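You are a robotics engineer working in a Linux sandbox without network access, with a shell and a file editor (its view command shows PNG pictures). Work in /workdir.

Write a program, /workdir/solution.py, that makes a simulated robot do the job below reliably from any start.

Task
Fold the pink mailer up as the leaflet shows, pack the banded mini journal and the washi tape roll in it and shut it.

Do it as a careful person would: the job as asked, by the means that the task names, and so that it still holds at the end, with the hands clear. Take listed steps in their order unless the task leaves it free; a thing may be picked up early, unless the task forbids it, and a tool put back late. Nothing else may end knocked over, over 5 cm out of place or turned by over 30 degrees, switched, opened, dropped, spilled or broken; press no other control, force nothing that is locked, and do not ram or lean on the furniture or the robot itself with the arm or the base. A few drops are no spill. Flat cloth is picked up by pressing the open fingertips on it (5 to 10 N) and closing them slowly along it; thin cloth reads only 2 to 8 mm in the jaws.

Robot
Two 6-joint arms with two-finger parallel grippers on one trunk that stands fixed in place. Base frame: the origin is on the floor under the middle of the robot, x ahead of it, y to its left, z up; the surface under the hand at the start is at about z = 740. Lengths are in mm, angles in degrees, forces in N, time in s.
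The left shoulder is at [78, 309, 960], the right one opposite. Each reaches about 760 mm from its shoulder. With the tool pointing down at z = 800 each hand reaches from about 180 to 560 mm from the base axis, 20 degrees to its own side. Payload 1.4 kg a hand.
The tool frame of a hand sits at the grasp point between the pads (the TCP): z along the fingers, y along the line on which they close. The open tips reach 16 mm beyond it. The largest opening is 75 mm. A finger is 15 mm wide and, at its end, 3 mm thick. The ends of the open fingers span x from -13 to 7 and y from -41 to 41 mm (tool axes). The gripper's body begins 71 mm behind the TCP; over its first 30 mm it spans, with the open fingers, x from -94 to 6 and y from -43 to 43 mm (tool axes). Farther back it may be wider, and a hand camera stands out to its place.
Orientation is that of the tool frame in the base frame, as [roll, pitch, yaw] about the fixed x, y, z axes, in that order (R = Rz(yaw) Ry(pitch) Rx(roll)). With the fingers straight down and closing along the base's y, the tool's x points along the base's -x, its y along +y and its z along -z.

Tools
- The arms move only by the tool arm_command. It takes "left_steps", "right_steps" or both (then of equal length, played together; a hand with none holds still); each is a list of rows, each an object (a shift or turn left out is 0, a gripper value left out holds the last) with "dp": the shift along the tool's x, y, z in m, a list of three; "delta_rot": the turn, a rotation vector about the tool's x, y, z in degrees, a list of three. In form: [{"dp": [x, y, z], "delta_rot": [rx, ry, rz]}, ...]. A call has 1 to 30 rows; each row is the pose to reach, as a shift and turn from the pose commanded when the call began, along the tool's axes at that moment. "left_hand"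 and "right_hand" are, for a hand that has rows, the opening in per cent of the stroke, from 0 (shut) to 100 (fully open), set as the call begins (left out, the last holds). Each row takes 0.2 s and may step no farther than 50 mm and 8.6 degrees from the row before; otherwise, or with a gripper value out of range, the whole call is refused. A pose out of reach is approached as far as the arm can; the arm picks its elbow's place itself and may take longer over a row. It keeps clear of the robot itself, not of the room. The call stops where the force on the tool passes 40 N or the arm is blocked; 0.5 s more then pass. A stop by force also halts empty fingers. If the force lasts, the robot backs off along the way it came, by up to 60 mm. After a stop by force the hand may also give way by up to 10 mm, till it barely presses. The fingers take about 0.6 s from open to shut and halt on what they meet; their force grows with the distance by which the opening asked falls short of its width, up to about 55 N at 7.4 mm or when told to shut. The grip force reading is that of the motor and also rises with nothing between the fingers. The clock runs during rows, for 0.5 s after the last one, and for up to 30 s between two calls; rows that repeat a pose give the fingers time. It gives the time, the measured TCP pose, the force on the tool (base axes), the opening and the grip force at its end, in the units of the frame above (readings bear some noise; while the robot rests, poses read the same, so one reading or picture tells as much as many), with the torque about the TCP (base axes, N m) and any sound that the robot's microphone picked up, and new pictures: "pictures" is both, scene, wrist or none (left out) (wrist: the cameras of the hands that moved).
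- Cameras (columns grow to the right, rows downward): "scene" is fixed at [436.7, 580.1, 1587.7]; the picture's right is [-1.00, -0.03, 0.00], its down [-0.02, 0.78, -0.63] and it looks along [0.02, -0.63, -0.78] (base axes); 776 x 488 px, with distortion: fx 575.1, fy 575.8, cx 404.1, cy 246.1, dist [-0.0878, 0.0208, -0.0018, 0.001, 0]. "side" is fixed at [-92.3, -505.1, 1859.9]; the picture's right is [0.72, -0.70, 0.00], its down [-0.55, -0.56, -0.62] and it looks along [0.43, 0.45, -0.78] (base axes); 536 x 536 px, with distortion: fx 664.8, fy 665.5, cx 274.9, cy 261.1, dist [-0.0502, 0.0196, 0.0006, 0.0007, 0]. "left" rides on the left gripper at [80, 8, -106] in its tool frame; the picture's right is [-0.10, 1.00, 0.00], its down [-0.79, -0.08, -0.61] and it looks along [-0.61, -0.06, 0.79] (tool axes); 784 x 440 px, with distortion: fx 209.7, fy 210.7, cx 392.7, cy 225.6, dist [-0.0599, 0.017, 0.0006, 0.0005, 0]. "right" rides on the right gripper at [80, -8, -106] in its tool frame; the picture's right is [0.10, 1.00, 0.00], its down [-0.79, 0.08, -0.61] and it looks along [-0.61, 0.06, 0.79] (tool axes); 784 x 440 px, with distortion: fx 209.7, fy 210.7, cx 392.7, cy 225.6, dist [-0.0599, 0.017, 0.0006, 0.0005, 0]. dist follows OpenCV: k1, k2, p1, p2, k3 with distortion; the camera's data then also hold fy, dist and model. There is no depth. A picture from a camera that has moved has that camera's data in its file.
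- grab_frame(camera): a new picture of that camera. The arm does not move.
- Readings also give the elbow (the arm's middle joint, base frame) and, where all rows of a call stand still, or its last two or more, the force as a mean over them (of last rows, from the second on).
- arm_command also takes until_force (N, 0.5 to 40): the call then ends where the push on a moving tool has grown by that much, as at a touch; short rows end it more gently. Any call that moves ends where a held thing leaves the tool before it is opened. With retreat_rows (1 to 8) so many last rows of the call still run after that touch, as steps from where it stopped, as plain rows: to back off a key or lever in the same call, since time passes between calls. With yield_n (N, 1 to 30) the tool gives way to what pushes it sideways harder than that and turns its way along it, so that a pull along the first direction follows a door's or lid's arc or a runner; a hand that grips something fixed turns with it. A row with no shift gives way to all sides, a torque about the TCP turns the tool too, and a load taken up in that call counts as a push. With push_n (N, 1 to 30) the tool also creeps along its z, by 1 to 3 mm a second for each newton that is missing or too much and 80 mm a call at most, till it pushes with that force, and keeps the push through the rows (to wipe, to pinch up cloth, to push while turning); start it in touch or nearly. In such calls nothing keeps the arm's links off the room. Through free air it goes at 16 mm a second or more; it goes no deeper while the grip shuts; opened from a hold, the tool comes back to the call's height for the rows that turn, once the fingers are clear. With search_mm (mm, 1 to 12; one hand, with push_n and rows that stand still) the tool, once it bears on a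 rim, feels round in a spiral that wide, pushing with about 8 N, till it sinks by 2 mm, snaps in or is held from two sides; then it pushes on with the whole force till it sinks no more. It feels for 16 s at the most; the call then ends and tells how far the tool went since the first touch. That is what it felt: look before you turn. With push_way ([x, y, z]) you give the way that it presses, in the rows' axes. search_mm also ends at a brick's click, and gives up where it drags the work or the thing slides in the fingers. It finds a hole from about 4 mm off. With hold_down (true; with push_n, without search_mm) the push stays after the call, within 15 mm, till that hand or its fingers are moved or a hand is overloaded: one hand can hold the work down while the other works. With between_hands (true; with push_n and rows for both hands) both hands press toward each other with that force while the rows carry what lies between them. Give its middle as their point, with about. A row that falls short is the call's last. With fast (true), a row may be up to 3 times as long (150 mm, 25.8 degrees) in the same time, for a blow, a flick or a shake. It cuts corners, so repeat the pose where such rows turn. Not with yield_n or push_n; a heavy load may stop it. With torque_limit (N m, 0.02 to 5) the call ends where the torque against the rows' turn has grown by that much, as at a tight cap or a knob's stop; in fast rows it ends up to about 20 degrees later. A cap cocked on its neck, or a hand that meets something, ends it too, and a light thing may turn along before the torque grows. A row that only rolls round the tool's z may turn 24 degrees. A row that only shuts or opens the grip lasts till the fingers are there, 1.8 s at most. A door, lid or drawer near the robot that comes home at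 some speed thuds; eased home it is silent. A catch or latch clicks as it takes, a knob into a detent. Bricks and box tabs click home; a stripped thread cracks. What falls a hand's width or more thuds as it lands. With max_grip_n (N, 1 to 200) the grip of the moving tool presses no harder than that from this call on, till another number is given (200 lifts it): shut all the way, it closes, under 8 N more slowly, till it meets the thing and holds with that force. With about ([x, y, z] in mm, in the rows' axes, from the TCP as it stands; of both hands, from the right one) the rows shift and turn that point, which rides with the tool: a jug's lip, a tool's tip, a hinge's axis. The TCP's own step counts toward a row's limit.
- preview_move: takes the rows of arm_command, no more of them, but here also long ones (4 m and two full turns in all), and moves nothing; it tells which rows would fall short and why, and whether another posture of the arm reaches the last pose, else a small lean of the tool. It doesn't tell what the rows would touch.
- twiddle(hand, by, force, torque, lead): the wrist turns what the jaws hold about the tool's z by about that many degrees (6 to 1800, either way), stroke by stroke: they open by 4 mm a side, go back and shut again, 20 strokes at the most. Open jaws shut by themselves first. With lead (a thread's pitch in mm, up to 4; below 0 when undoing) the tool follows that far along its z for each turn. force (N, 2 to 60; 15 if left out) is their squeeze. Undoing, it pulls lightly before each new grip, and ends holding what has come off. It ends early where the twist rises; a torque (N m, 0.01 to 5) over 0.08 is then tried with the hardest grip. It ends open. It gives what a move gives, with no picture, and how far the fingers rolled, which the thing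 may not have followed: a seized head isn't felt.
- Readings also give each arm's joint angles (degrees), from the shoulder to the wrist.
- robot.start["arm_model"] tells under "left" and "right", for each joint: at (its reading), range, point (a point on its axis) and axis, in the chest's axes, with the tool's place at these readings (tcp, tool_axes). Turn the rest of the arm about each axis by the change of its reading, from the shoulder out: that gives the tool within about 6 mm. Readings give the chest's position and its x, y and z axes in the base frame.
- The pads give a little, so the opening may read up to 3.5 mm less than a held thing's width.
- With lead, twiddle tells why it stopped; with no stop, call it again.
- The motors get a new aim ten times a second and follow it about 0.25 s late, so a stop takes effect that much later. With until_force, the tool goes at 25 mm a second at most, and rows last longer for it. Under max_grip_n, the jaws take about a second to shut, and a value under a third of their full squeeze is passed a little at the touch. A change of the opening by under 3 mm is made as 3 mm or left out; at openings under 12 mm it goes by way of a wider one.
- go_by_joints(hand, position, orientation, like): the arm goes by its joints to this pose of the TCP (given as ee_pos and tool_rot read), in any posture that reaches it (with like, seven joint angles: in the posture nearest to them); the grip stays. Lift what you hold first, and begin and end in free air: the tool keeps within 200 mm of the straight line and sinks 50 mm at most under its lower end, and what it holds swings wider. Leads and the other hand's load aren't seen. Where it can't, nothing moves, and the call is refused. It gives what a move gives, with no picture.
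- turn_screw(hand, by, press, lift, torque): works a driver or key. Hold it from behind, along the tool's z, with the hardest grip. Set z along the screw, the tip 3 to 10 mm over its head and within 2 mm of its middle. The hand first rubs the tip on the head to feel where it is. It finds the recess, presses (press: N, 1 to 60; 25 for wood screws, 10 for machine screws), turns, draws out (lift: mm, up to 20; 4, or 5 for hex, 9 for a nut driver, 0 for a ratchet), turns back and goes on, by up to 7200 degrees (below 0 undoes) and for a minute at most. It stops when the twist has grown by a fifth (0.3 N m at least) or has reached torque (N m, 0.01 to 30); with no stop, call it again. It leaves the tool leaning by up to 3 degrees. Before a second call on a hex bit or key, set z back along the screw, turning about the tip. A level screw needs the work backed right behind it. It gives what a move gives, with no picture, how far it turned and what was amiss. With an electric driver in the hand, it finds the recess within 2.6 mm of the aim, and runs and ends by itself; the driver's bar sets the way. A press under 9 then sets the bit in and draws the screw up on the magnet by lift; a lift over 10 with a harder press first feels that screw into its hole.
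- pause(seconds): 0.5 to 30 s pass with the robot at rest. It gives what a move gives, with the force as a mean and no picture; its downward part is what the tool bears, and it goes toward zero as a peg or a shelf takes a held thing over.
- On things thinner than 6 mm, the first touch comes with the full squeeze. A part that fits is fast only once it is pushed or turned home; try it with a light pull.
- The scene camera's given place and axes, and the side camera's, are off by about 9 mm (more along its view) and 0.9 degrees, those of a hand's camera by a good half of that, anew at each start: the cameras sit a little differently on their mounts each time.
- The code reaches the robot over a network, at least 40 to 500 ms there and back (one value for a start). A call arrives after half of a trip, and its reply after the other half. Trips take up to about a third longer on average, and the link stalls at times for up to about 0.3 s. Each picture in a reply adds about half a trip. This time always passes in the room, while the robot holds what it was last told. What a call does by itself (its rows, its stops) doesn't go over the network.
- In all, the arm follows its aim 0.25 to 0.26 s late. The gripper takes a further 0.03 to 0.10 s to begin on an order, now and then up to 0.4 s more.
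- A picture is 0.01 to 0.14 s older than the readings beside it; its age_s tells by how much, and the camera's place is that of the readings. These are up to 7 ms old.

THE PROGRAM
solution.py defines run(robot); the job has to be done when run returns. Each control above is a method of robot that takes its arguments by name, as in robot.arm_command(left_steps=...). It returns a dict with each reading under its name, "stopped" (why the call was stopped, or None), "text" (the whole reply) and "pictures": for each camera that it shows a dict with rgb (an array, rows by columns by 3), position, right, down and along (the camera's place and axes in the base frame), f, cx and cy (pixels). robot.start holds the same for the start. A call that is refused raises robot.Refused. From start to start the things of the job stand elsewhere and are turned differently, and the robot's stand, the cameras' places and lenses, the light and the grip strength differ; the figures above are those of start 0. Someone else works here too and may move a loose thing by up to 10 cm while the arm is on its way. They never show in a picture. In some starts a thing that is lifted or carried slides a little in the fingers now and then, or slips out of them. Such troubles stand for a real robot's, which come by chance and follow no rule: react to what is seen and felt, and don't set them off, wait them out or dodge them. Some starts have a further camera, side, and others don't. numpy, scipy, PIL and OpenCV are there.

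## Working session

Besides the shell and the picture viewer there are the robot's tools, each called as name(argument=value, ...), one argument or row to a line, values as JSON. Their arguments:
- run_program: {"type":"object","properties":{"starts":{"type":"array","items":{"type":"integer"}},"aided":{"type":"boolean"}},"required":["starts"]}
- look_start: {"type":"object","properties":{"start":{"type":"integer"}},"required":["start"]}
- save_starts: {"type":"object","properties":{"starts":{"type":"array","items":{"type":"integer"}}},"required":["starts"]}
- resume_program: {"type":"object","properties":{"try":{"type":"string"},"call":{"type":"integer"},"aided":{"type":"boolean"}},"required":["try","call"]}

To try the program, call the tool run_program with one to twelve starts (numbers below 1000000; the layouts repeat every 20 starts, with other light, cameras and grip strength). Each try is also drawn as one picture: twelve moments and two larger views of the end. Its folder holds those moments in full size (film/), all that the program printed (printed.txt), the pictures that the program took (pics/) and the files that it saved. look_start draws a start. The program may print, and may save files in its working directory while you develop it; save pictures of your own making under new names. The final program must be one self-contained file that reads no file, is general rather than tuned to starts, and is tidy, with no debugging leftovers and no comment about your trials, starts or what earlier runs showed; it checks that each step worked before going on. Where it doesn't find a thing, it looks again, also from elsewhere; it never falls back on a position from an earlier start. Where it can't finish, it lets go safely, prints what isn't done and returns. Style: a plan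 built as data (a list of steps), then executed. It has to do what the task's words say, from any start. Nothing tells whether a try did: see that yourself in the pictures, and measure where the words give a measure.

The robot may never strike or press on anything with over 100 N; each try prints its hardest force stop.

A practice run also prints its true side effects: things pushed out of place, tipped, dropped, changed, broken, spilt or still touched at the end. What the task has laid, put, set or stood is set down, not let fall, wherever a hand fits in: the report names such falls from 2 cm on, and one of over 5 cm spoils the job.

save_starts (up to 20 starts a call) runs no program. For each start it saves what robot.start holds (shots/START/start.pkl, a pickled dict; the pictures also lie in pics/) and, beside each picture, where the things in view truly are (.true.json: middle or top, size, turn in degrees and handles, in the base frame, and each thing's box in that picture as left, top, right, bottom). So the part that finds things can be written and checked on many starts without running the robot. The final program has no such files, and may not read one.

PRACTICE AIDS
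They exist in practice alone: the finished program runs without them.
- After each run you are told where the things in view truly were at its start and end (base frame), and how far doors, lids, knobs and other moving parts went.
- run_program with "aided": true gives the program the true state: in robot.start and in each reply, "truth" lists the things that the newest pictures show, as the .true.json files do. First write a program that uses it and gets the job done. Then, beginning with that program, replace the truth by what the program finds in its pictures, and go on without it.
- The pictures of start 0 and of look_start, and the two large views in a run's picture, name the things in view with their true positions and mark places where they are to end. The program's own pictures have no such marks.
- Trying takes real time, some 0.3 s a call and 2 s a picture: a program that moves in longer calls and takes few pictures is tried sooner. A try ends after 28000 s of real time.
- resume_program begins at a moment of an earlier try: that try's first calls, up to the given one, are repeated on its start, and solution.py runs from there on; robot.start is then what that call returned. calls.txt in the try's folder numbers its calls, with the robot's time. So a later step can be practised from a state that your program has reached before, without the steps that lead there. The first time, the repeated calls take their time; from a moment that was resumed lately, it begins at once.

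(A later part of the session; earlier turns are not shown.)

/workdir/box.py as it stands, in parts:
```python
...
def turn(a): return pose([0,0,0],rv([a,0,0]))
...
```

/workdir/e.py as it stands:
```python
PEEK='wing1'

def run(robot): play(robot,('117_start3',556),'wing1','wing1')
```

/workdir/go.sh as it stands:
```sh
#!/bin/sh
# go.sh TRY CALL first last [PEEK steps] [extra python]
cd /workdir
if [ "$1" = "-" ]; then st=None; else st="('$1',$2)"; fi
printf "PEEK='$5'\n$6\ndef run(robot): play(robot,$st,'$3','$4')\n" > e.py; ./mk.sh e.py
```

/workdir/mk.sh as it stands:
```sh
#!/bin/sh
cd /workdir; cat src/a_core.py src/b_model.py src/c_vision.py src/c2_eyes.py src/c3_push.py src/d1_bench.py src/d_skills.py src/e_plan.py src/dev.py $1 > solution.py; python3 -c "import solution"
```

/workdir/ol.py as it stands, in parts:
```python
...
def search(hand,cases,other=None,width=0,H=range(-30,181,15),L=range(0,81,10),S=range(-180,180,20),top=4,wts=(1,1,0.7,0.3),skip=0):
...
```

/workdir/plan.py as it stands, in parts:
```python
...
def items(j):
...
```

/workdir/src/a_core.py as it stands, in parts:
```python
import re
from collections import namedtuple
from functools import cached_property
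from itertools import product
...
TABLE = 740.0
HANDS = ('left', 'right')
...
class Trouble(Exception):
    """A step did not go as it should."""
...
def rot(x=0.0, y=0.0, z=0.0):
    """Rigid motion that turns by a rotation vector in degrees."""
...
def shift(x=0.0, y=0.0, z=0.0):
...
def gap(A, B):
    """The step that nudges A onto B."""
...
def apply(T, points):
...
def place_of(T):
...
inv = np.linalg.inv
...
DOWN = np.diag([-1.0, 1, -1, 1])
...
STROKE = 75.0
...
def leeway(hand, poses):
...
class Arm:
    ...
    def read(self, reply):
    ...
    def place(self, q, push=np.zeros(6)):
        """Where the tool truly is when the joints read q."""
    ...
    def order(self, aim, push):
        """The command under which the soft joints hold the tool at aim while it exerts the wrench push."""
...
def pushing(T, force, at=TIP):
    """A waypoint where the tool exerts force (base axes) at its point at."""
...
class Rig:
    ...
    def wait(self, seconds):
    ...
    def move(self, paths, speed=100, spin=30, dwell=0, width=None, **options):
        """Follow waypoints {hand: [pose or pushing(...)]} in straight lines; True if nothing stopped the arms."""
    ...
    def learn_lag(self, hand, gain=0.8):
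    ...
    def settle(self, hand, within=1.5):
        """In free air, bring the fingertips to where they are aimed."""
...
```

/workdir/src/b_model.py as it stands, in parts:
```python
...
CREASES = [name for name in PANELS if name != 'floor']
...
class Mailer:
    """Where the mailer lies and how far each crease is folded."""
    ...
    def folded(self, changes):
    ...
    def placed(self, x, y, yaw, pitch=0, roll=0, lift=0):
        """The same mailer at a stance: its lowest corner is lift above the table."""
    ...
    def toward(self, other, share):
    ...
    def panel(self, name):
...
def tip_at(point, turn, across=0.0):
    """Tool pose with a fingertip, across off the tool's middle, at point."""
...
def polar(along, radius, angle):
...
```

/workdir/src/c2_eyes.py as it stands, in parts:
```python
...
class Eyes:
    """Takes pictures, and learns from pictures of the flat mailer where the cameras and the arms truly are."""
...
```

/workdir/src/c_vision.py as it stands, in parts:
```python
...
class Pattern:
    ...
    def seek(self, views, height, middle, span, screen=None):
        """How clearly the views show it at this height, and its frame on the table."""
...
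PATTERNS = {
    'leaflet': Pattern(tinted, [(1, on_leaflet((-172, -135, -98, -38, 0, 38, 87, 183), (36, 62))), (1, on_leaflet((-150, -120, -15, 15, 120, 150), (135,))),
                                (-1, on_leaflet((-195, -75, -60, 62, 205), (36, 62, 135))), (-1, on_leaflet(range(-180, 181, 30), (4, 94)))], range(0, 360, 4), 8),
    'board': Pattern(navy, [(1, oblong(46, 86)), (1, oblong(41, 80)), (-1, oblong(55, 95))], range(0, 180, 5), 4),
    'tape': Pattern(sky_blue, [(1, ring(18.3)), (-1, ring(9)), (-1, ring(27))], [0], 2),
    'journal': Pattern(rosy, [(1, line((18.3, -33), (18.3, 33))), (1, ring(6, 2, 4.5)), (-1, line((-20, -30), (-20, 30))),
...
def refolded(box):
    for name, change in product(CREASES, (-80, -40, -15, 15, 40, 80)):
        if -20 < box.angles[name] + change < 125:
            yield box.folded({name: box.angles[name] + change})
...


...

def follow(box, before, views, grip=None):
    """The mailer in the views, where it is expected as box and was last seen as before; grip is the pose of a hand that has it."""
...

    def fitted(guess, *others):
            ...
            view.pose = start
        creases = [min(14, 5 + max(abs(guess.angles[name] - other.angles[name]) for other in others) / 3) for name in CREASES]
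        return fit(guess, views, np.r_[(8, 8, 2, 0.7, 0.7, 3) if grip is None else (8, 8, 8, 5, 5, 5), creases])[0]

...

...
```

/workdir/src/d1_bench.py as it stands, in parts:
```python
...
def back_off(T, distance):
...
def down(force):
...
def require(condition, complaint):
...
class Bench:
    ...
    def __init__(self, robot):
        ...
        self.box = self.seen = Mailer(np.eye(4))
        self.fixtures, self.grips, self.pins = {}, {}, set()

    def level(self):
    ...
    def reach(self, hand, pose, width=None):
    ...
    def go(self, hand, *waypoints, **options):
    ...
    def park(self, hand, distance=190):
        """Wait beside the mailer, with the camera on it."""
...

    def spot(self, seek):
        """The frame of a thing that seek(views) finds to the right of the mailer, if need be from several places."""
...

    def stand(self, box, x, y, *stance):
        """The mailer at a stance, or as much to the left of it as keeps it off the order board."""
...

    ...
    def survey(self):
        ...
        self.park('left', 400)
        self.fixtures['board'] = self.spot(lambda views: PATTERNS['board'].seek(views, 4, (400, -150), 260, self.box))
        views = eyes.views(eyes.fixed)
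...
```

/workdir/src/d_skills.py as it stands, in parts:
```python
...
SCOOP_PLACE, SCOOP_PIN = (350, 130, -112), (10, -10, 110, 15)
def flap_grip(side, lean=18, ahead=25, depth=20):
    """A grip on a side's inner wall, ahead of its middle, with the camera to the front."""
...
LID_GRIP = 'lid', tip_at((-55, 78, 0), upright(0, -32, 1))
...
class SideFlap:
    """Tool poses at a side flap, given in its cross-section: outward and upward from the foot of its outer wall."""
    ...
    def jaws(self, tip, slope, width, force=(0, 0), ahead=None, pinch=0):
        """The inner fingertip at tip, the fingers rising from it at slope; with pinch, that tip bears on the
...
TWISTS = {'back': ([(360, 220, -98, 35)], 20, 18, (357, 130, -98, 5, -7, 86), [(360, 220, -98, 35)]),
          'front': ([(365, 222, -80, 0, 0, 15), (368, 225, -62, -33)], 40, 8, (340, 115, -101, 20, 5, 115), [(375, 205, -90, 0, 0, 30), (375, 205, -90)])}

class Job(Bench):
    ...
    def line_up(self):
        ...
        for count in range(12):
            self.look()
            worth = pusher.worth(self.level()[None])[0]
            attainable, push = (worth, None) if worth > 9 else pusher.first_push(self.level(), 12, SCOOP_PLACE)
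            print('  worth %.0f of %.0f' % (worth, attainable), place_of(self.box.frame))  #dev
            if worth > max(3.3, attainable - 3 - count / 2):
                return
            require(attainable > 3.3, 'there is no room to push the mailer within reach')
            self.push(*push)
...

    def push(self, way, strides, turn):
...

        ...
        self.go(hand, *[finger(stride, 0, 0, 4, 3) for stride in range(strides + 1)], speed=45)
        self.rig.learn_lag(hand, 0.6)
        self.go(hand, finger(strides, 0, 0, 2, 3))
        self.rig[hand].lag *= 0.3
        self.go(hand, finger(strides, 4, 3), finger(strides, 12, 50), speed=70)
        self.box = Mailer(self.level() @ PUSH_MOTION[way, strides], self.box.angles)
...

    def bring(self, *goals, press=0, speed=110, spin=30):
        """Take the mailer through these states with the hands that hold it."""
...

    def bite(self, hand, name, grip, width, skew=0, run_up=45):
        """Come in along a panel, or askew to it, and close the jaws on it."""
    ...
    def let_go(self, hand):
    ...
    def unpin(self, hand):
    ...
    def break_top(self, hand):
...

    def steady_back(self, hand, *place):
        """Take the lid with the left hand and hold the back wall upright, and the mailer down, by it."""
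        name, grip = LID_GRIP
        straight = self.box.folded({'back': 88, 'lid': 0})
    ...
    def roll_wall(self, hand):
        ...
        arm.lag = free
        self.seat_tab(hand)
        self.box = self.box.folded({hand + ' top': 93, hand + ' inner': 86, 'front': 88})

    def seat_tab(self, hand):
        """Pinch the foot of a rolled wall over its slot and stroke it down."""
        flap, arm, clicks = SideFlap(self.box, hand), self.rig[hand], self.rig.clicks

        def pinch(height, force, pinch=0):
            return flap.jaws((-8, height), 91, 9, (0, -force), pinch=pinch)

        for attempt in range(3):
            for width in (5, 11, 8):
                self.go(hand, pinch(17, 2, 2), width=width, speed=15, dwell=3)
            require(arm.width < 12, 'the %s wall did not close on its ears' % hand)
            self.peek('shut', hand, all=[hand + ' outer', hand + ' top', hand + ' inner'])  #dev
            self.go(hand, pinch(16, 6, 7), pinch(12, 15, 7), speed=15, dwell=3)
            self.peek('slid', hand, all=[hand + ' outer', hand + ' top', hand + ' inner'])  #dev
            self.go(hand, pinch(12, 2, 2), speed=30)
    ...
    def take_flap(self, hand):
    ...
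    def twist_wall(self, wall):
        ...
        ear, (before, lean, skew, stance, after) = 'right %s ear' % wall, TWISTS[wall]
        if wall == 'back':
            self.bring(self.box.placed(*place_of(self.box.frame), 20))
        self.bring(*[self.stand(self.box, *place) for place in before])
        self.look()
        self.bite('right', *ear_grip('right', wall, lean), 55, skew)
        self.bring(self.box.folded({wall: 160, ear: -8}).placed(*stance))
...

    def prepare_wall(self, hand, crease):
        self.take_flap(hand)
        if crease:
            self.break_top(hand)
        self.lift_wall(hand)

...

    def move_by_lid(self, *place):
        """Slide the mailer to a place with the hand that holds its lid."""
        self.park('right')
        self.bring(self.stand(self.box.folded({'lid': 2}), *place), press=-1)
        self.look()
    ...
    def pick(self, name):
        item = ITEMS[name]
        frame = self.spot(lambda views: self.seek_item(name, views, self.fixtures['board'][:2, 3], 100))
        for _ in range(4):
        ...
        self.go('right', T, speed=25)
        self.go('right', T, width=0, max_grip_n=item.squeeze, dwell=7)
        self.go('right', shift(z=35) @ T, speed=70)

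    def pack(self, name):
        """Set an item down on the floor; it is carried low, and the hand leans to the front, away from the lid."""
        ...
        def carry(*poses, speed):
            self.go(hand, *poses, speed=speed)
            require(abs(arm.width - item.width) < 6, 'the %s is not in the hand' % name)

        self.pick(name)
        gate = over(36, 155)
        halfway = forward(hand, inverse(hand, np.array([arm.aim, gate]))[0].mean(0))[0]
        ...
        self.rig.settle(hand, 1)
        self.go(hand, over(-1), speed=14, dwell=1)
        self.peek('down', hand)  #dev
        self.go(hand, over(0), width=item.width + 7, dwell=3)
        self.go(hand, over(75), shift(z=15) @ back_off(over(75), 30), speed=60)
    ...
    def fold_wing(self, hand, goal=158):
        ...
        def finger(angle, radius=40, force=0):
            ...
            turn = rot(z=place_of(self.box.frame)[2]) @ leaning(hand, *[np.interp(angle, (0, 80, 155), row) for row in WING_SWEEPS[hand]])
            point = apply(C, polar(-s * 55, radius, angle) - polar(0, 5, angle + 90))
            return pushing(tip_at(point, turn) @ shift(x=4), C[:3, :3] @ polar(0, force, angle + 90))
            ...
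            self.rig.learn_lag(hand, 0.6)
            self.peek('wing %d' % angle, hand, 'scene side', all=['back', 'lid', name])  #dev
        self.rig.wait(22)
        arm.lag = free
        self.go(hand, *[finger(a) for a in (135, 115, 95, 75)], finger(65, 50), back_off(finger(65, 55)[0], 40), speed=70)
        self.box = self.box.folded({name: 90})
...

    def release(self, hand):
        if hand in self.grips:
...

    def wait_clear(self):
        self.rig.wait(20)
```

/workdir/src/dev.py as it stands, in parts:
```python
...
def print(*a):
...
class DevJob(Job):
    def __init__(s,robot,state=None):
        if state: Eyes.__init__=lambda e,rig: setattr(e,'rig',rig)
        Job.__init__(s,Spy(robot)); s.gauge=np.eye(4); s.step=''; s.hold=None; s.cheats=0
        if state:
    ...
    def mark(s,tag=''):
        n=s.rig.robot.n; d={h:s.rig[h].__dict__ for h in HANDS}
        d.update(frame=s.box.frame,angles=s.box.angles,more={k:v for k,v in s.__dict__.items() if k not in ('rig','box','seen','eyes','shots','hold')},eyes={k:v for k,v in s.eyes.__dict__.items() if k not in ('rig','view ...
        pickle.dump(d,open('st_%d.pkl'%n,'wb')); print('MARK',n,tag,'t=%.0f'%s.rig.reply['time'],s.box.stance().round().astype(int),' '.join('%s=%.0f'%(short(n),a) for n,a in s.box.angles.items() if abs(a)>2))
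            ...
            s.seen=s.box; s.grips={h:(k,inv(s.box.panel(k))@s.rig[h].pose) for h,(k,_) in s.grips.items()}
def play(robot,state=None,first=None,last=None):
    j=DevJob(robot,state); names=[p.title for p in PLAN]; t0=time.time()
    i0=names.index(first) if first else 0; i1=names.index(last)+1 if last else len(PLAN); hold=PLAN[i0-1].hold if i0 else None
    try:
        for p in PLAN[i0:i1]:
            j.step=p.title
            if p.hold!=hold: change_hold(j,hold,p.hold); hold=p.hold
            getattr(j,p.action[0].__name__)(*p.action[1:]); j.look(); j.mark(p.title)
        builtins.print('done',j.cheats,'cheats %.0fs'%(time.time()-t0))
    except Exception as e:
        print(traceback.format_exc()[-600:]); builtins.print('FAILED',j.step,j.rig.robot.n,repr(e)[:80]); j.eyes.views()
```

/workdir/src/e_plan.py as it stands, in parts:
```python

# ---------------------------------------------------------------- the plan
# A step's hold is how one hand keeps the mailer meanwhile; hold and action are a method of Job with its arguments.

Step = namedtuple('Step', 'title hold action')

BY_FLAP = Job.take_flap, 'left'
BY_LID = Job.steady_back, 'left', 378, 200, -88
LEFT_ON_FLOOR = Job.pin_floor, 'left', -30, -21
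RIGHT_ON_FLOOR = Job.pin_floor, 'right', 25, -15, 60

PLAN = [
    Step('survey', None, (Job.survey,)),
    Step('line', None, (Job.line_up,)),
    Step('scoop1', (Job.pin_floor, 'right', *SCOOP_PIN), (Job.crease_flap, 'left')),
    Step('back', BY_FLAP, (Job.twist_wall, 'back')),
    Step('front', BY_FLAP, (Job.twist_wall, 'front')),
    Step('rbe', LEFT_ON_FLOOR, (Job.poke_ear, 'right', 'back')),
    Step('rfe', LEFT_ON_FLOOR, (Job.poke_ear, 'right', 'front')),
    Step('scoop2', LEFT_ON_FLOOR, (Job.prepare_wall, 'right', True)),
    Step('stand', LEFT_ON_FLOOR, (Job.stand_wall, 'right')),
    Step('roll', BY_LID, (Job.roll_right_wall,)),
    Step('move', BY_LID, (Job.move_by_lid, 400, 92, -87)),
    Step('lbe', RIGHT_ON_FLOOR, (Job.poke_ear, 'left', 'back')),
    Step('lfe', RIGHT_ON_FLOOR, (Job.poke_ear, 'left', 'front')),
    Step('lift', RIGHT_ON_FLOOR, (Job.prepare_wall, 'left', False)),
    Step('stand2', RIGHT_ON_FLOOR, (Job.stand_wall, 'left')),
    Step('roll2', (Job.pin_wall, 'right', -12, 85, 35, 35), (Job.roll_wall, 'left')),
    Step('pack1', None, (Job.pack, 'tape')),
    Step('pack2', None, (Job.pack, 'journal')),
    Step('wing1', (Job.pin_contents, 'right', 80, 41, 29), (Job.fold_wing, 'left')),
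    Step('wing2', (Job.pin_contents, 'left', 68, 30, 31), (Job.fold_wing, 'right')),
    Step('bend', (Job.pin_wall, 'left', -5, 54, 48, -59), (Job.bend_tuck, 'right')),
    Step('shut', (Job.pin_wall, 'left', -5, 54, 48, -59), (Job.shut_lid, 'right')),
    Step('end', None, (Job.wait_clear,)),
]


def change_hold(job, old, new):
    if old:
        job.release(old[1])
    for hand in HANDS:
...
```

```bash
cd /workdir; python3 - <<'E'
s=open('src/dev.py').read()
s=s.replace("        Job.__init__(s,Spy(robot));","        if state: Eyes.__init__=lambda e,rig: setattr(e,'rig',rig)\n        Job.__init__(s,Spy(robot));")
open('src/dev.py','w').write(s)
E
./go.sh 117_start3 556 wing1 wing1 wing1
```

```text
(no output)
```

resume_program(
  try="117_start3",
  call=556,
  aided=true,
)

```text
start 3: the program ran to its end; ended at 883 s after 49 calls; force stops 0; side effects: order journal is still touched; picture: runs/119_start3/film.png
truly, at the start (base frame, mm): pink mailer middle [379.0, -17.0, 741.0], turned -102.0 degrees; banded mini journal middle [346.0, -327.0, 752.0], turned 100.0 degrees; pink mailer inside top [383.0, -18.0, 743.0], turned -102.0 degrees; washi tape roll middle [440.0, -317.0, 752.0], turned -84.0 degrees; pink mailer front wall middle [301.0, -1.0, 741.0], turned to 0.0 degrees (shut 90.0, open 0.0); pink mailer right front ear middle [280.0, -106.0, 741.0], turned to -0.0 degrees (shut 90.0, open 0.0); pink mailer left front ear middle [324.0, 104.0, 741.0], turned to -0.0 degrees (shut 90.0, open 0.0); pink mailer right outer wall middle [355.0, -132.0, 741.0], turned to -0.0 degrees (shut 90.0, open 0.0); pink mailer left outer wall middle [403.0, 98.0, 741.0], turned to -0.0 degrees (shut 90.0, open 0.0); order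 board middle [386.0, -323.0, 742.0], turned 96.0 degrees; pink mailer right wall top middle [348.0, -164.0, 741.0], turned to -0.0 degrees (shut 90.0, open 0.0); pink mailer right inner wall middle [342.0, -195.0, 741.0], turned to -0.0 degrees (shut 90.0, open 0.0); pink mailer back wall middle [458.0, -34.0, 741.0], turned to -0.0 degrees (shut 90.0, open 0.0); pink mailer left wall top middle [410.0, 130.0, 741.0], turned to -0.0 degrees (shut 90.0, open 0.0); pink mailer right back ear middle [435.0, -138.0, 741.0], turned to 0.0 degrees (shut 90.0, open 0.0); pink mailer left inner wall middle [417.0, 160.0, 741.0], turned to -0.0 degrees (shut 90.0, open 0.0)
truly, at the end (base frame, mm): pink mailer middle [399.0, 82.0, 741.0], turned -92.0 degrees; banded mini journal middle [398.0, 108.0, 751.0], turned 88.0 degrees; pink mailer inside top [403.0, 82.0, 743.0], turned -92.0 degrees; washi tape roll middle [381.0, 51.0, 751.0], turned -78.0 degrees; pink mailer front wall middle [347.0, 84.0, 770.0], turned to 89.5 degrees (shut 90.0, open 0.0); pink mailer back wall middle [450.0, 80.0, 771.0], turned to 91.1 degrees (shut 90.0, open 0.0); pink mailer left inner wall middle [402.0, 163.0, 772.0], turned to 97.7 degrees (shut 90.0, open 0.0); pink mailer left outer wall middle [403.0, 170.0, 771.0], turned to 89.6 degrees (shut 90.0, open 0.0); pink mailer left wall top middle [403.0, 167.0, 800.0], turned to 81.6 degrees (shut 90.0, open 0.0); pink mailer left back ear middle [431.0, 166.0, 769.0], turned to 89.5 degrees (shut 90.0, open 0.0); pink mailer right inner wall middle [395.0, 0.0, 771.0], turned to 85.0 degrees (shut 90.0, open 0.0); pink mailer left lid wing middle [439.0, 175.0, 849.0], turned to 31.1 degrees (shut 90.0, open 0.0); pink mailer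 lid middle [446.0, 80.0, 849.0], turned to 3.1 degrees (shut 90.0, open 0.0); pink mailer right wall top middle [395.0, -3.0, 799.0], turned to 94.3 degrees (shut 90.0, open 0.0); pink mailer right outer wall middle [395.0, -7.0, 771.0], turned to 89.5 degrees (shut 90.0, open 0.0); pink mailer right lid wing middle [442.0, -18.0, 850.0], turned to -0.9 degrees (shut 90.0, open 0.0)
truly, parts that move: pink mailer front wall turns from 90 (shut) to 0 (open) degrees: 0 at the start, 0 to 89.5 on the way, 89.5 at the end; pink mailer right front ear turns from 90 (shut) to 0 (open) degrees: -0 at the start, -0 to -0 on the way, -0 at the end; pink mailer left front ear turns from 90 (shut) to 0 (open) degrees: -0 at the start, -0 to 89.4 on the way, 89.4 at the end; pink mailer right outer wall turns from 90 (shut) to 0 (open) degrees: -0 at the start, -0 to 89.5 on the way, 89.5 at the end; pink mailer left outer wall turns from 90 (shut) to 0 (open) degrees: -0 at the start, -0 to 89.7 on the way, 89.6 at the end; pink mailer right wall top turns from 90 (shut) to 0 (open) degrees: -0 at the start, -0 to 94.4 on the way, 94.3 at the end; pink mailer right inner wall turns from 90 (shut) to 0 (open) degrees: -0 at the start, -0 to 85 on the way, 85 at the end; pink mailer back wall turns from 90 (shut) to 0 (open) degrees: -0 at the start, -0 to 91.3 on the way, 91.1 at the end
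done 3 cheats 62s
```

```bash
cd /workdir; cut -c1-200 $(ls -d runs/*_start* | sort -V | tail -1)/log.txt
```

```text
  562 look 8 lt lo=90(97) CHEAT
  565 pinned off [ 0 -1 -3  0  0  0] | err [-2.2 -2.1  1.3] F [ 0.3 -0.8 16.1] w 0.0
  570 look 6 lo lo=90(95) off [ 1  0 -2  0  0  0] 
  575 wing 0 back=90 lid=5 lw=5 off [ 1 -1 -2  0  0  0] | err [ 2.5 -7.9  2.5] F [ 0.9 -4.7 -0.3] w 0.0
  578 wing 20 back=91 lid=7 lw=8 off [ 1 -1 -2  0  0  0] | err [2.3 1.5 2.1] F [-0.2  4.8  0.6] w 0.0
  581 wing 40 back=91 lid=10 lw=14 off [ 1  0 -2  0  0  0] | err [-1.4  6.   0.5] F [-0.2  4.3 -0.1] w 0.0
  584 wing 60 back=91 lid=11 lw=31 off [ 1  0 -2  0  0  0] | err [-3.3  7.9  0.5] F [-2.   6.9 -1.2] w 0.0
  587 wing 85 back=91 lid=13 lw=51 off [ 1 -1 -2  0  0  0] | err [-5.3 11.5  3.6] F [-3.   4.3 -0.3] w 0.0
  590 wing 110 back=91 lid=13 lw=53 off [ 1 -1 -2  0  0  0] | err [-13.9  19.7   3.7] F [-7.5  3.7  0.8] w 0.0
  593 wing 135 back=91 lid=14 lw=49 off [ 6  1 -2  0  0 -2] | err [-17.3  22.4   3.3] F [-9.4  3.4  2.8] w 0.0
  596 wing 148 back=91 lid=14 lw=53 off [13  1 -2  0  0 -4] | err [-14.5  17.9   2.9] F [-12.7   3.2   0.8] w 0.0
  599 wing 158 back=91 lid=13 lw=57 off [14  2 -2  0  0 -4] | err [-16.1  15.2   2.5] F [-14.1   1.8   5.2] w 0.0
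  605 look 7 li lo=90(96) lt=82(74) off [ 2 -1 -1  0  0  0] CHEAT
MARK 605 wing1 t=882 [397  83 -93   0   0   0] front=90 back=91 lid=3 lfe=89 lbe=90 lw=31 lo=90 lt=82 li=98 rfe=90 rbe=90 ro=90 rt=94 ri=85
```

```bash
cd /workdir; cp -r src src_ctx15a; grep -c click runs/117_start0/log.txt runs/117_start3/log.txt; python3 - <<'E'
import re
def sub(f,a,b,n=1):
    s=open(f).read(); assert s.count(a)>=1,(f,a); open(f,'w').write(s.replace(a,b) if n==0 else s.replace(a,b,n))
# vision: firm creases
f='src/c_vision.py'
sub(f,"""def follow(box, before, views, grip=None):""",'''def locked(box):
    """The creases that rolled side walls keep from moving."""
    sides = [side for side in HANDS if box.angles[side + ' top'] + box.angles[side + ' inner'] > 170 and box.angles[side + ' outer'] > 85]
    return [name for name in CREASES if name.split()[0] in sides and 'wing' not in name]


def follow(box, before, views, grip=None):''')
sub(f,"""        creases = [min(14, 5 + max(abs(guess.angles[name] - other.angles[name]) for other in others) / 3) for name in CREASES]
""","""        creases = np.array([min(14, 5 + max(abs(guess.angles[name] - other.angles[name]) for other in others) / 3) for name in CREASES])
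        creases[np.isin(CREASES, locked(guess))] = 0.1
""")
sub(f,"if -20 < box.angles[name] + change < 125:","if (-75 if 'wing' in name else -20) < box.angles[name] + change < 125:")
# bench: spot
f='src/d1_bench.py'
s=open(f).read(); a=s.index("    def spot(self"); b=s.index("    def stand(self")
s=s[:a]+'''    def spot(self, name, seek, middle, step):
        """The frame of a thing that seek(views) finds near middle; if need be the right hand looks from further places."""
        earlier = []
        for x, y in middle + step * np.array([(0, 0), (1, 0), (-1, 0), (0, -1), (0, 1)]):
            lean = np.interp(x, (300, 600), (0, 30))
            self.reach('right', tip_at((np.clip(x - 10 - 3.3 * lean, 270, 480), y, TABLE + 150), rot(y=-lean) @ DOWN), STROKE)
            self.go('right', self.rig['right'].aim)
            earlier += self.eyes.views(['right'])
            score, frame = seek(earlier + self.eyes.views(self.eyes.fixed))
            print('  spot', name, round(score, 2), place_of(frame))  #dev
            if score > 0.7:
                return frame
        raise Trouble('the %s is not to be seen' % name)

'''+s[b:]
s=s.replace("self.spot(lambda views: PATTERNS['board'].seek(views, 4, (400, -150), 260, self.box))","self.spot('order board', lambda views: PATTERNS['board'].seek(views, 4, (400, -150), 260, self.box), (410, -210), 110)")
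s=s.replace("self.fixtures, self.grips, self.pins = {}, {}, set()","self.fixtures, self.grips, self.pins = {}, {}, set()\n        self.hold = self.taken = None")
open(f,'w').write(s)
f='src/d_skills.py'
sub(f,"frame = self.spot(lambda views: self.seek_item(name, views, self.fixtures['board'][:2, 3], 100))","middle = self.fixtures['board'][:2, 3]\n        frame = self.spot(name, lambda views: self.seek_item(name, views, middle, 200), middle, 90)")
# bring
s=open(f).read(); a=s.index("    def bring(self"); b=s.index("    def bite(self")
s=s[:a]+'''    def eased(self, box):
        """The mailer moved aside by as little as lets the hands that hold it follow."""
        def merit(step):
            commands = {hand: self.rig[hand].order(shift(*step) @ box.panel(name) @ grip, np.zeros(6)) for hand, (name, grip) in self.grips.items()}
            return min(3, *[leeway(hand, [T]) for hand, T in commands.items()]) - np.linalg.norm(step) / 12

        if merit((0, 0)) == 3:
            return box
        step = max(product(range(-12, 31, 6), range(-16, 17, 8)), key=merit)
        print('  eased', step, round(merit((0, 0)), 1), round(merit(step), 1))  #dev
        return Mailer(shift(*step) @ box.frame, box.angles)

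    def bring(self, *goals, press=0, speed=110, spin=30):
        """Take the mailer through these states with the hands that hold it."""
        paths = {hand: [] for hand in self.grips}
        for goal in goals:
            ends = [gap(self.box.panel(name) @ grip, goal.panel(name) @ grip) for name, grip in self.grips.values()]
            count = 1 + int(max(max(np.linalg.norm(step[:3]) / 40, np.linalg.norm(step[3:]) / 11) for step in ends))
            for state in [self.box.toward(goal, share) for share in np.linspace(0, 1, count + 1)[1:]]:
                self.box = self.eased(state)
                for hand, (name, grip) in self.grips.items():
                    paths[hand].append(pushing(self.box.panel(name) @ grip, down(press)))
        if not self.rig.move(paths, speed=speed, spin=spin):
            name, grip = self.grips['left']
            self.box = Mailer(self.rig['left'].pose @ inv(self.box.panel(name) @ grip) @ self.box.frame, self.box.angles)
            raise Trouble('an arm was stopped with the mailer in its hand')
        self.check_grips()

    def check_grips(self):
        for hand in self.grips:
            require(self.rig[hand].width > 1, 'the card slipped out of the %s hand' % hand)

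'''+s[b:]
open(f,'w').write(s)
sub(f,"""    def steady_back(self, hand, *place):
        \"\"\"Take the lid with the left hand and hold the back wall upright, and the mailer down, by it.\"\"\"
        name, grip = LID_GRIP""","""    def take_lid(self, hand):
        \"\"\"Take the lid by its corner, and draw the back wall upright by it.\"\"\"
        name, grip = LID_GRIP""")
sub(f,"""        self.look()
        self.bring(self.stand(self.box.folded({'back': 89, 'lid': 9}), *place), press=-1, speed=60)
""","""        self.look()

    def steady_back(self, hand, *place):
        \"\"\"Hold the back wall upright, and the mailer down, by the lid.\"\"\"
        self.take_lid(hand)
        self.bring(self.stand(self.box.folded({'back': 89, 'lid': 9}), *place), press=-1, speed=60)
""")
sub(f,"""        self.seat_tab(hand)
        self.box = self.box.folded({hand + ' top': 93, hand + ' inner': 86, 'front': 88})
""","""        self.seat_tab(hand)
        self.box = self.box.folded({hand + ' top': 93, hand + ' inner': 86, 'front': 88})
        self.look(hand)
        require(hand + ' inner' in locked(self.box), 'the %s wall sprang back' % hand)
        self.press_wall(hand)

    def press_wall(self, hand):
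        \"\"\"Push a rolled wall all the way down from above.\"\"\"
        def finger(height, force=0):
            return SideFlap(self.box, hand).jaws((-3.5, height), 90, 0, (0, -force), 15)

        self.go(hand, finger(72), width=0, speed=40, dwell=3)
        self.rig.settle(hand, 1)
        self.go(hand, finger(58), finger(59, 14), speed=14, dwell=3)
        self.peek('pressed', hand, all=['front', 'back', hand + ' outer', hand + ' top', hand + ' inner'])  #dev
        self.go(hand, finger(63), finger(90), speed=50)
""")
sub(f,"""        if wall == 'back':
            self.bring(self.box.placed(*place_of(self.box.frame), 20))
        self.bring(*[self.stand(self.box, *place) for place in before])
        self.look()
""","""        way = [self.stand(self.box, *place) for place in before]
        way[-1] = way[-1].toward(self.stand(self.box, *after[0]), max(0, self.box.angles[wall] / 86))
        if wall == 'back':
            self.bring(self.box.placed(*place_of(self.box.frame), 20))
        self.bring(*way)
        self.look()
        slip = np.linalg.norm(gap(self.grips['left'][1], flap_grip('left')[1])[3:])
        print('  slip %.1f' % slip)  #dev
        require(slip < 9, 'the mailer slid in the fingers')
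""")
sub(f,"[(365, 222, -80, 0, 0, 15), (368, 225, -62, -33)]","[(378, 222, -80, 0, 0, 15), (376, 225, -62, -33)]")
sub(f,"""    def move_by_lid(self, *place):
        \"\"\"Slide the mailer to a place with the hand that holds its lid.\"\"\"
        self.park('right')
""","""    def fetch(self, *place):
        \"\"\"Unless the mailer is at this place, slide it there by its lid; the lid is left leaning back a little.\"\"\"
        off = gap(self.box.frame, self.stand(self.box, *place).frame)
        if np.linalg.norm(off[:2]) < 30 and abs(off[5]) < 9:
            return
        if 'left' not in self.grips or self.grips['left'][0] != 'lid':
            self.change_hold((Job.take_lid, 'left'))
        self.park('right')
""")
sub(f,"""        self.go('right', T, width=0, max_grip_n=item.squeeze, dwell=7)
""","""        self.go('right', T, width=0, max_grip_n=item.squeeze, dwell=7)
        print('  gripped', name, self.rig['right'].width)  #dev
        self.taken = T
""")
sub(f,"""            self.go(hand, *poses, speed=speed)
            require(abs(arm.width - item.width) < 6, 'the %s is not in the hand' % name)
""","""            require(abs(arm.width - item.width) < 6, 'the %s is not in the hand' % name)
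            require(self.go(hand, *poses, speed=speed), 'the arm was stopped with the %s in its hand' % name)
            require(abs(arm.width - item.width) < 6, 'the %s slipped out of the hand' % name)
""")
sub(f,"""        self.go(hand, over(-1), speed=14, dwell=1)
        self.peek('down', hand)  #dev
""","""        carry(over(-1), over(-1), speed=14)
        self.peek('down', hand)  #dev
        self.taken = None
""")
sub(f,"point = apply(C, polar(-s * 55, radius, angle) - polar(0, 5, angle + 90))","point = apply(C, polar(-s * 48, radius, angle) - polar(0, 5, angle + 90))")
sub(f,"""            self.rig.learn_lag(hand, 0.6)
            self.peek('wing %d' % angle, hand, 'scene side', all=['back', 'lid', name])  #dev
        self.rig.wait(22)
""","""            self.peek('wing %d' % angle, hand, 'scene side', all=['back', 'lid', name])  #dev
            require(self.rig.learn_lag(hand, 0.6) < 20, 'the %s is caught' % name)
        self.rig.wait(22)
""")
s=open(f).read(); a=s.index("    def release(self")
s=s[:a]+'''    def wait_clear(self):
        self.rig.wait(20)

    def change_hold(self, hold):
        """End the present hold, park the free hands and take up the new one."""
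        old, self.hold = self.hold, hold
        if old and old[1] in self.grips:
            self.let_go(old[1])
        elif old and old[1] in self.pins:
            self.unpin(old[1])
        for hand in HANDS:
            if hand not in self.grips and not (hold and hand == hold[1]):
                self.park(hand)
        if hold:
            if old and old[1] == hold[1]:
                self.look()
            hold[0](self, *hold[1:])

    def withdraw(self, hand):
        """Stop pressing, open the jaws a little if they hold something, and draw the fingers out."""
        arm = self.rig[hand]
        arm.lag, T = 0.3 * arm.lag, arm.pose
        self.go(hand, T, speed=60)
        self.go(hand, T, width=min(STROKE, arm.width + 15 * (arm.width > 1)), max_grip_n=200, dwell=2)
        way = [back_off(T, 45), shift(z=35) @ back_off(T, 45)]
        self.go(hand, *[pose if leeway(hand, [pose]) > 0 else shift(z=20) @ T for pose in way], speed=60)
        self.grips.pop(hand, None)
        self.pins.discard(hand)

    def regroup(self):
        """After trouble: put down what is held, take both hands away and look."""
        if self.taken is not None and self.rig['right'].width > 10:
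            self.reach('right', shift(z=35) @ self.taken)
            self.go('right', shift(z=10) @ self.taken, speed=60)
            self.go('right', self.taken, speed=14)
        self.taken = None
        for hand in [hand for hand in self.grips if self.rig[hand].width <= 1 or hand == 'right']:
            self.withdraw(hand)
        if self.grips:
            self.look()
            with suppress(Trouble):
                self.bring(self.stand(self.box, *place_of(self.box.frame)), speed=60)
        for hand in sorted(HANDS, key=lambda hand: hand in self.pins):
            self.withdraw(hand)
        self.hold = None
        if self.eyes.calibrated:
            self.look()
            self.change_hold(None)
            self.look()
'''
open(f,'w').write(s)
sub('src/a_core.py',"from functools import","from contextlib import suppress\nfrom functools import")
open('src/e_plan.py','w').write('''

# ---------------------------------------------------------------- the plan
# A step's place is how the mailer is brought to where the hands can work on it, and its hold how one hand keeps it
# there. Place, hold and action are each a method of Job with its arguments. folds are the least angles that the
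# creases must be seen to have afterwards.

Step = namedtuple('Step', 'title place hold action folds')

LINED_UP = Job.line_up,
ON_THE_LEFT = Job.fetch, 378, 205, -89
IN_THE_MIDDLE = Job.fetch, 400, 92, -87

BY_FLAP = Job.take_flap, 'left'
BY_LID = Job.steady_back, 'left', 378, 200, -88
FLAT_ON_TABLE = Job.pin_floor, 'right', *SCOOP_PIN
LEFT_ON_FLOOR = Job.pin_floor, 'left', -30, -21
RIGHT_ON_FLOOR = Job.pin_floor, 'right', 25, -15, 60
LEFT_ON_WALL = Job.pin_wall, 'left', -5, 54, 48, -59
RIGHT_ON_WALL = Job.pin_wall, 'right', -12, 85, 35, 35
LEFT_ON_CONTENTS = Job.pin_contents, 'left', 68, 30, 31
RIGHT_ON_CONTENTS = Job.pin_contents, 'right', 80, 41, 29

PLAN = [
    Step('survey', None, None, (Job.survey,), {}),
    Step('scoop1', LINED_UP, FLAT_ON_TABLE, (Job.crease_flap, 'left'), {'left top': 32}),
    Step('back', None, BY_FLAP, (Job.twist_wall, 'back'), {'back': 58}),
    Step('front', None, BY_FLAP, (Job.twist_wall, 'front'), {'front': 66}),
    Step('rbe', ON_THE_LEFT, LEFT_ON_FLOOR, (Job.poke_ear, 'right', 'back'), {'right back ear': 68}),
    Step('rfe', ON_THE_LEFT, LEFT_ON_FLOOR, (Job.poke_ear, 'right', 'front'), {'right front ear': 68}),
    Step('scoop2', ON_THE_LEFT, LEFT_ON_FLOOR, (Job.prepare_wall, 'right'), {'right top': 30, 'right outer': 10}),
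    Step('stand', ON_THE_LEFT, LEFT_ON_FLOOR, (Job.stand_wall, 'right'), {'right outer': 36}),
    Step('roll', None, BY_LID, (Job.roll_right_wall,), {'right outer': 85, 'right inner': 80}),
    Step('lbe', IN_THE_MIDDLE, RIGHT_ON_FLOOR, (Job.poke_ear, 'left', 'back'), {'left back ear': 68}),
    Step('lfe', IN_THE_MIDDLE, RIGHT_ON_FLOOR, (Job.poke_ear, 'left', 'front'), {'left front ear': 68}),
    Step('lift', IN_THE_MIDDLE, RIGHT_ON_FLOOR, (Job.prepare_wall, 'left'), {'left outer': 10}),
    Step('stand2', IN_THE_MIDDLE, RIGHT_ON_FLOOR, (Job.stand_wall, 'left'), {'left outer': 36}),
    Step('roll2', IN_THE_MIDDLE, RIGHT_ON_WALL, (Job.roll_wall, 'left'), {'left outer': 85, 'left inner': 80}),
    Step('pack1', IN_THE_MIDDLE, None, (Job.pack, 'tape'), {}),
    Step('pack2', IN_THE_MIDDLE, None, (Job.pack, 'journal'), {}),
    Step('wing1', IN_THE_MIDDLE, RIGHT_ON_CONTENTS, (Job.fold_wing, 'left'), {'left wing': 80}),
    Step('wing2', IN_THE_MIDDLE, LEFT_ON_CONTENTS, (Job.fold_wing, 'right'), {'right wing': 80}),
    Step('bend', None, LEFT_ON_WALL, (Job.bend_tuck, 'right'), {'flap': 56}),
    Step('shut', None, LEFT_ON_WALL, (Job.shut_lid, 'right'), {'lid': 84}),
    Step('end', None, None, (Job.wait_clear,), {'lid': 84}),
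]
ATTEMPTS = 4


def shortfall(job, step):
    """The creases that are not folded as far as the step asks."""
    return [name for name, least in step.folds.items() if job.box.angles[name] < least]


def perform(job, step):
    if step.place:
        step.place[0](job, *step.place[1:])
    if step.hold != job.hold:
        job.change_hold(step.hold)
    step.action[0](job, *step.action[1:])
    job.look()
    require(not shortfall(job, step), 'not folded far enough: ' + ', '.join(shortfall(job, step)))


def execute(job, plan):
    """Do the steps in turn. After trouble, go back to any whose folds have sprung open. Gives the steps that are not done."""
    waiting, troubles = list(plan), Counter()
    while waiting and max(troubles.values(), default=0) < ATTEMPTS:
        step = waiting[0]
        job.step = step.title  #dev
        try:
            perform(job, step)
            waiting.remove(step)
            job.mark(step.title)  #dev
        except (Trouble, job.rig.robot.Refused) as trouble:
            print('%s: %s' % (step.title, trouble))
            job.mark('TROUBLE ' + step.title); job.troubles.append(step.title)  #dev
            troubles[step.title] += 1
            with suppress(Trouble, job.rig.robot.Refused):
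                job.regroup()
            job.mark('regrouped')  #dev
            waiting = [other for other in plan if (shortfall(job, other) if other.folds else other in waiting) or other is plan[-1]]
    return waiting


def run(robot):
    undone = execute(Job(robot), PLAN)
    print('Not done: ' + '; '.join(step.title for step in undone) if undone else 'The mailer is folded, packed and shut.')
''')
sub('src/a_core.py',"from collections import namedtuple","from collections import Counter, namedtuple")
sub(f,"""    def prepare_wall(self, hand, crease):
        self.take_flap(hand)
        if crease:
            self.break_top(hand)
""","""    def prepare_wall(self, hand):
        creased = self.box.angles[hand + ' top'] > 32
        self.take_flap(hand)
        if not creased:
            self.break_top(hand)
""")
f='src/dev.py'
s=open(f).read(); a=s.index("def play(")
s=s[:a]+'''def play(robot,state=None,first=None,last=None):
    j=DevJob(robot,state); names=[p.title for p in PLAN]; t0=time.time(); j.troubles=[]
    i0=names.index(first) if first else 0; i1=names.index(last)+1 if last else len(PLAN)
    if isinstance(j.hold,tuple): j.hold=(getattr(Job,j.hold[0]),)+j.hold[1:]
    plan=[p._replace(action=(DevJob.survey,)) if p.title=='survey' else p for p in PLAN[i0:i1]]
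    try:
        SETUP(j); left=execute(j,plan); t=j.rig.robot.truth
        builtins.print('LEFT '+left[0].title if left else 'done',j.troubles,j.cheats,'cheats',j.rig.clicks,'clicks %.0fs'%(time.time()-t0))
    except Exception as e:
        print(traceback.format_exc()[-900:]); builtins.print('CRASH',j.step,j.rig.robot.n,repr(e)[:80]); j.eyes.views()
def SETUP(j): pass
'''
s=s.replace("if k not in ('rig','box','seen','eyes','shots','hold')},","if k not in ('rig','box','seen','eyes','shots','hold')}|{'hold':s.hold and (s.hold[0].__name__,)+s.hold[1:]},")
open(f,'w').write(s)
E
./go.sh - 0 survey end "" && grep -n "self.fixtures\['board'\]" src/*.py | cut -c1-120
```

```text
runs/117_start0/log.txt:2
runs/117_start3/log.txt:2
src/d1_bench.py:137:        self.fixtures['board'] = self.spot('order board', lambda views: PATTERNS['board'].seek(views
src/d_skills.py:545:        middle = self.fixtures['board'][:2, 3]
```

```bash
cd /workdir; python3 - <<'E'
f='src/e_plan.py'; s=open(f).read()
s=s.replace("""            waiting = [other for other in plan if (shortfall(job, other) if other.folds else other in waiting) or other is plan[-1]]
""","""            waiting = [other for other in plan[max(0, plan.index(step) - 4):-1] if (shortfall(job, other) if other.folds else other in waiting)] + plan[-1:]
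""")
open(f,'w').write(s)
E
cat > r.py <<'E'
import sys,glob,re
# r.py RUN [pattern]: digest of the logs of a batch
for d in sorted(glob.glob('/workdir/runs/%s_start*'%sys.argv[1]),key=lambda x:int(x.split('start')[-1])):
    try: L=open(d+'/log.txt').read().split('\n')
    except: continue
    pat=sys.argv[2] if len(sys.argv)>2 else r'^\w+: |TROUBLE|regrouped|STOP(?!.*left the tool)|out of reach|thud|look (1[0-9]|[2-9][0-9])|Error'
    print('==',d.split('/')[-1]); [print(l[:int(sys.argv[3]) if len(sys.argv)>3 else 170]) for l in L if re.search(pat,l)]
E
./go.sh - 0 survey end "" "CHEAT=False"
```

```text
(no output)
```

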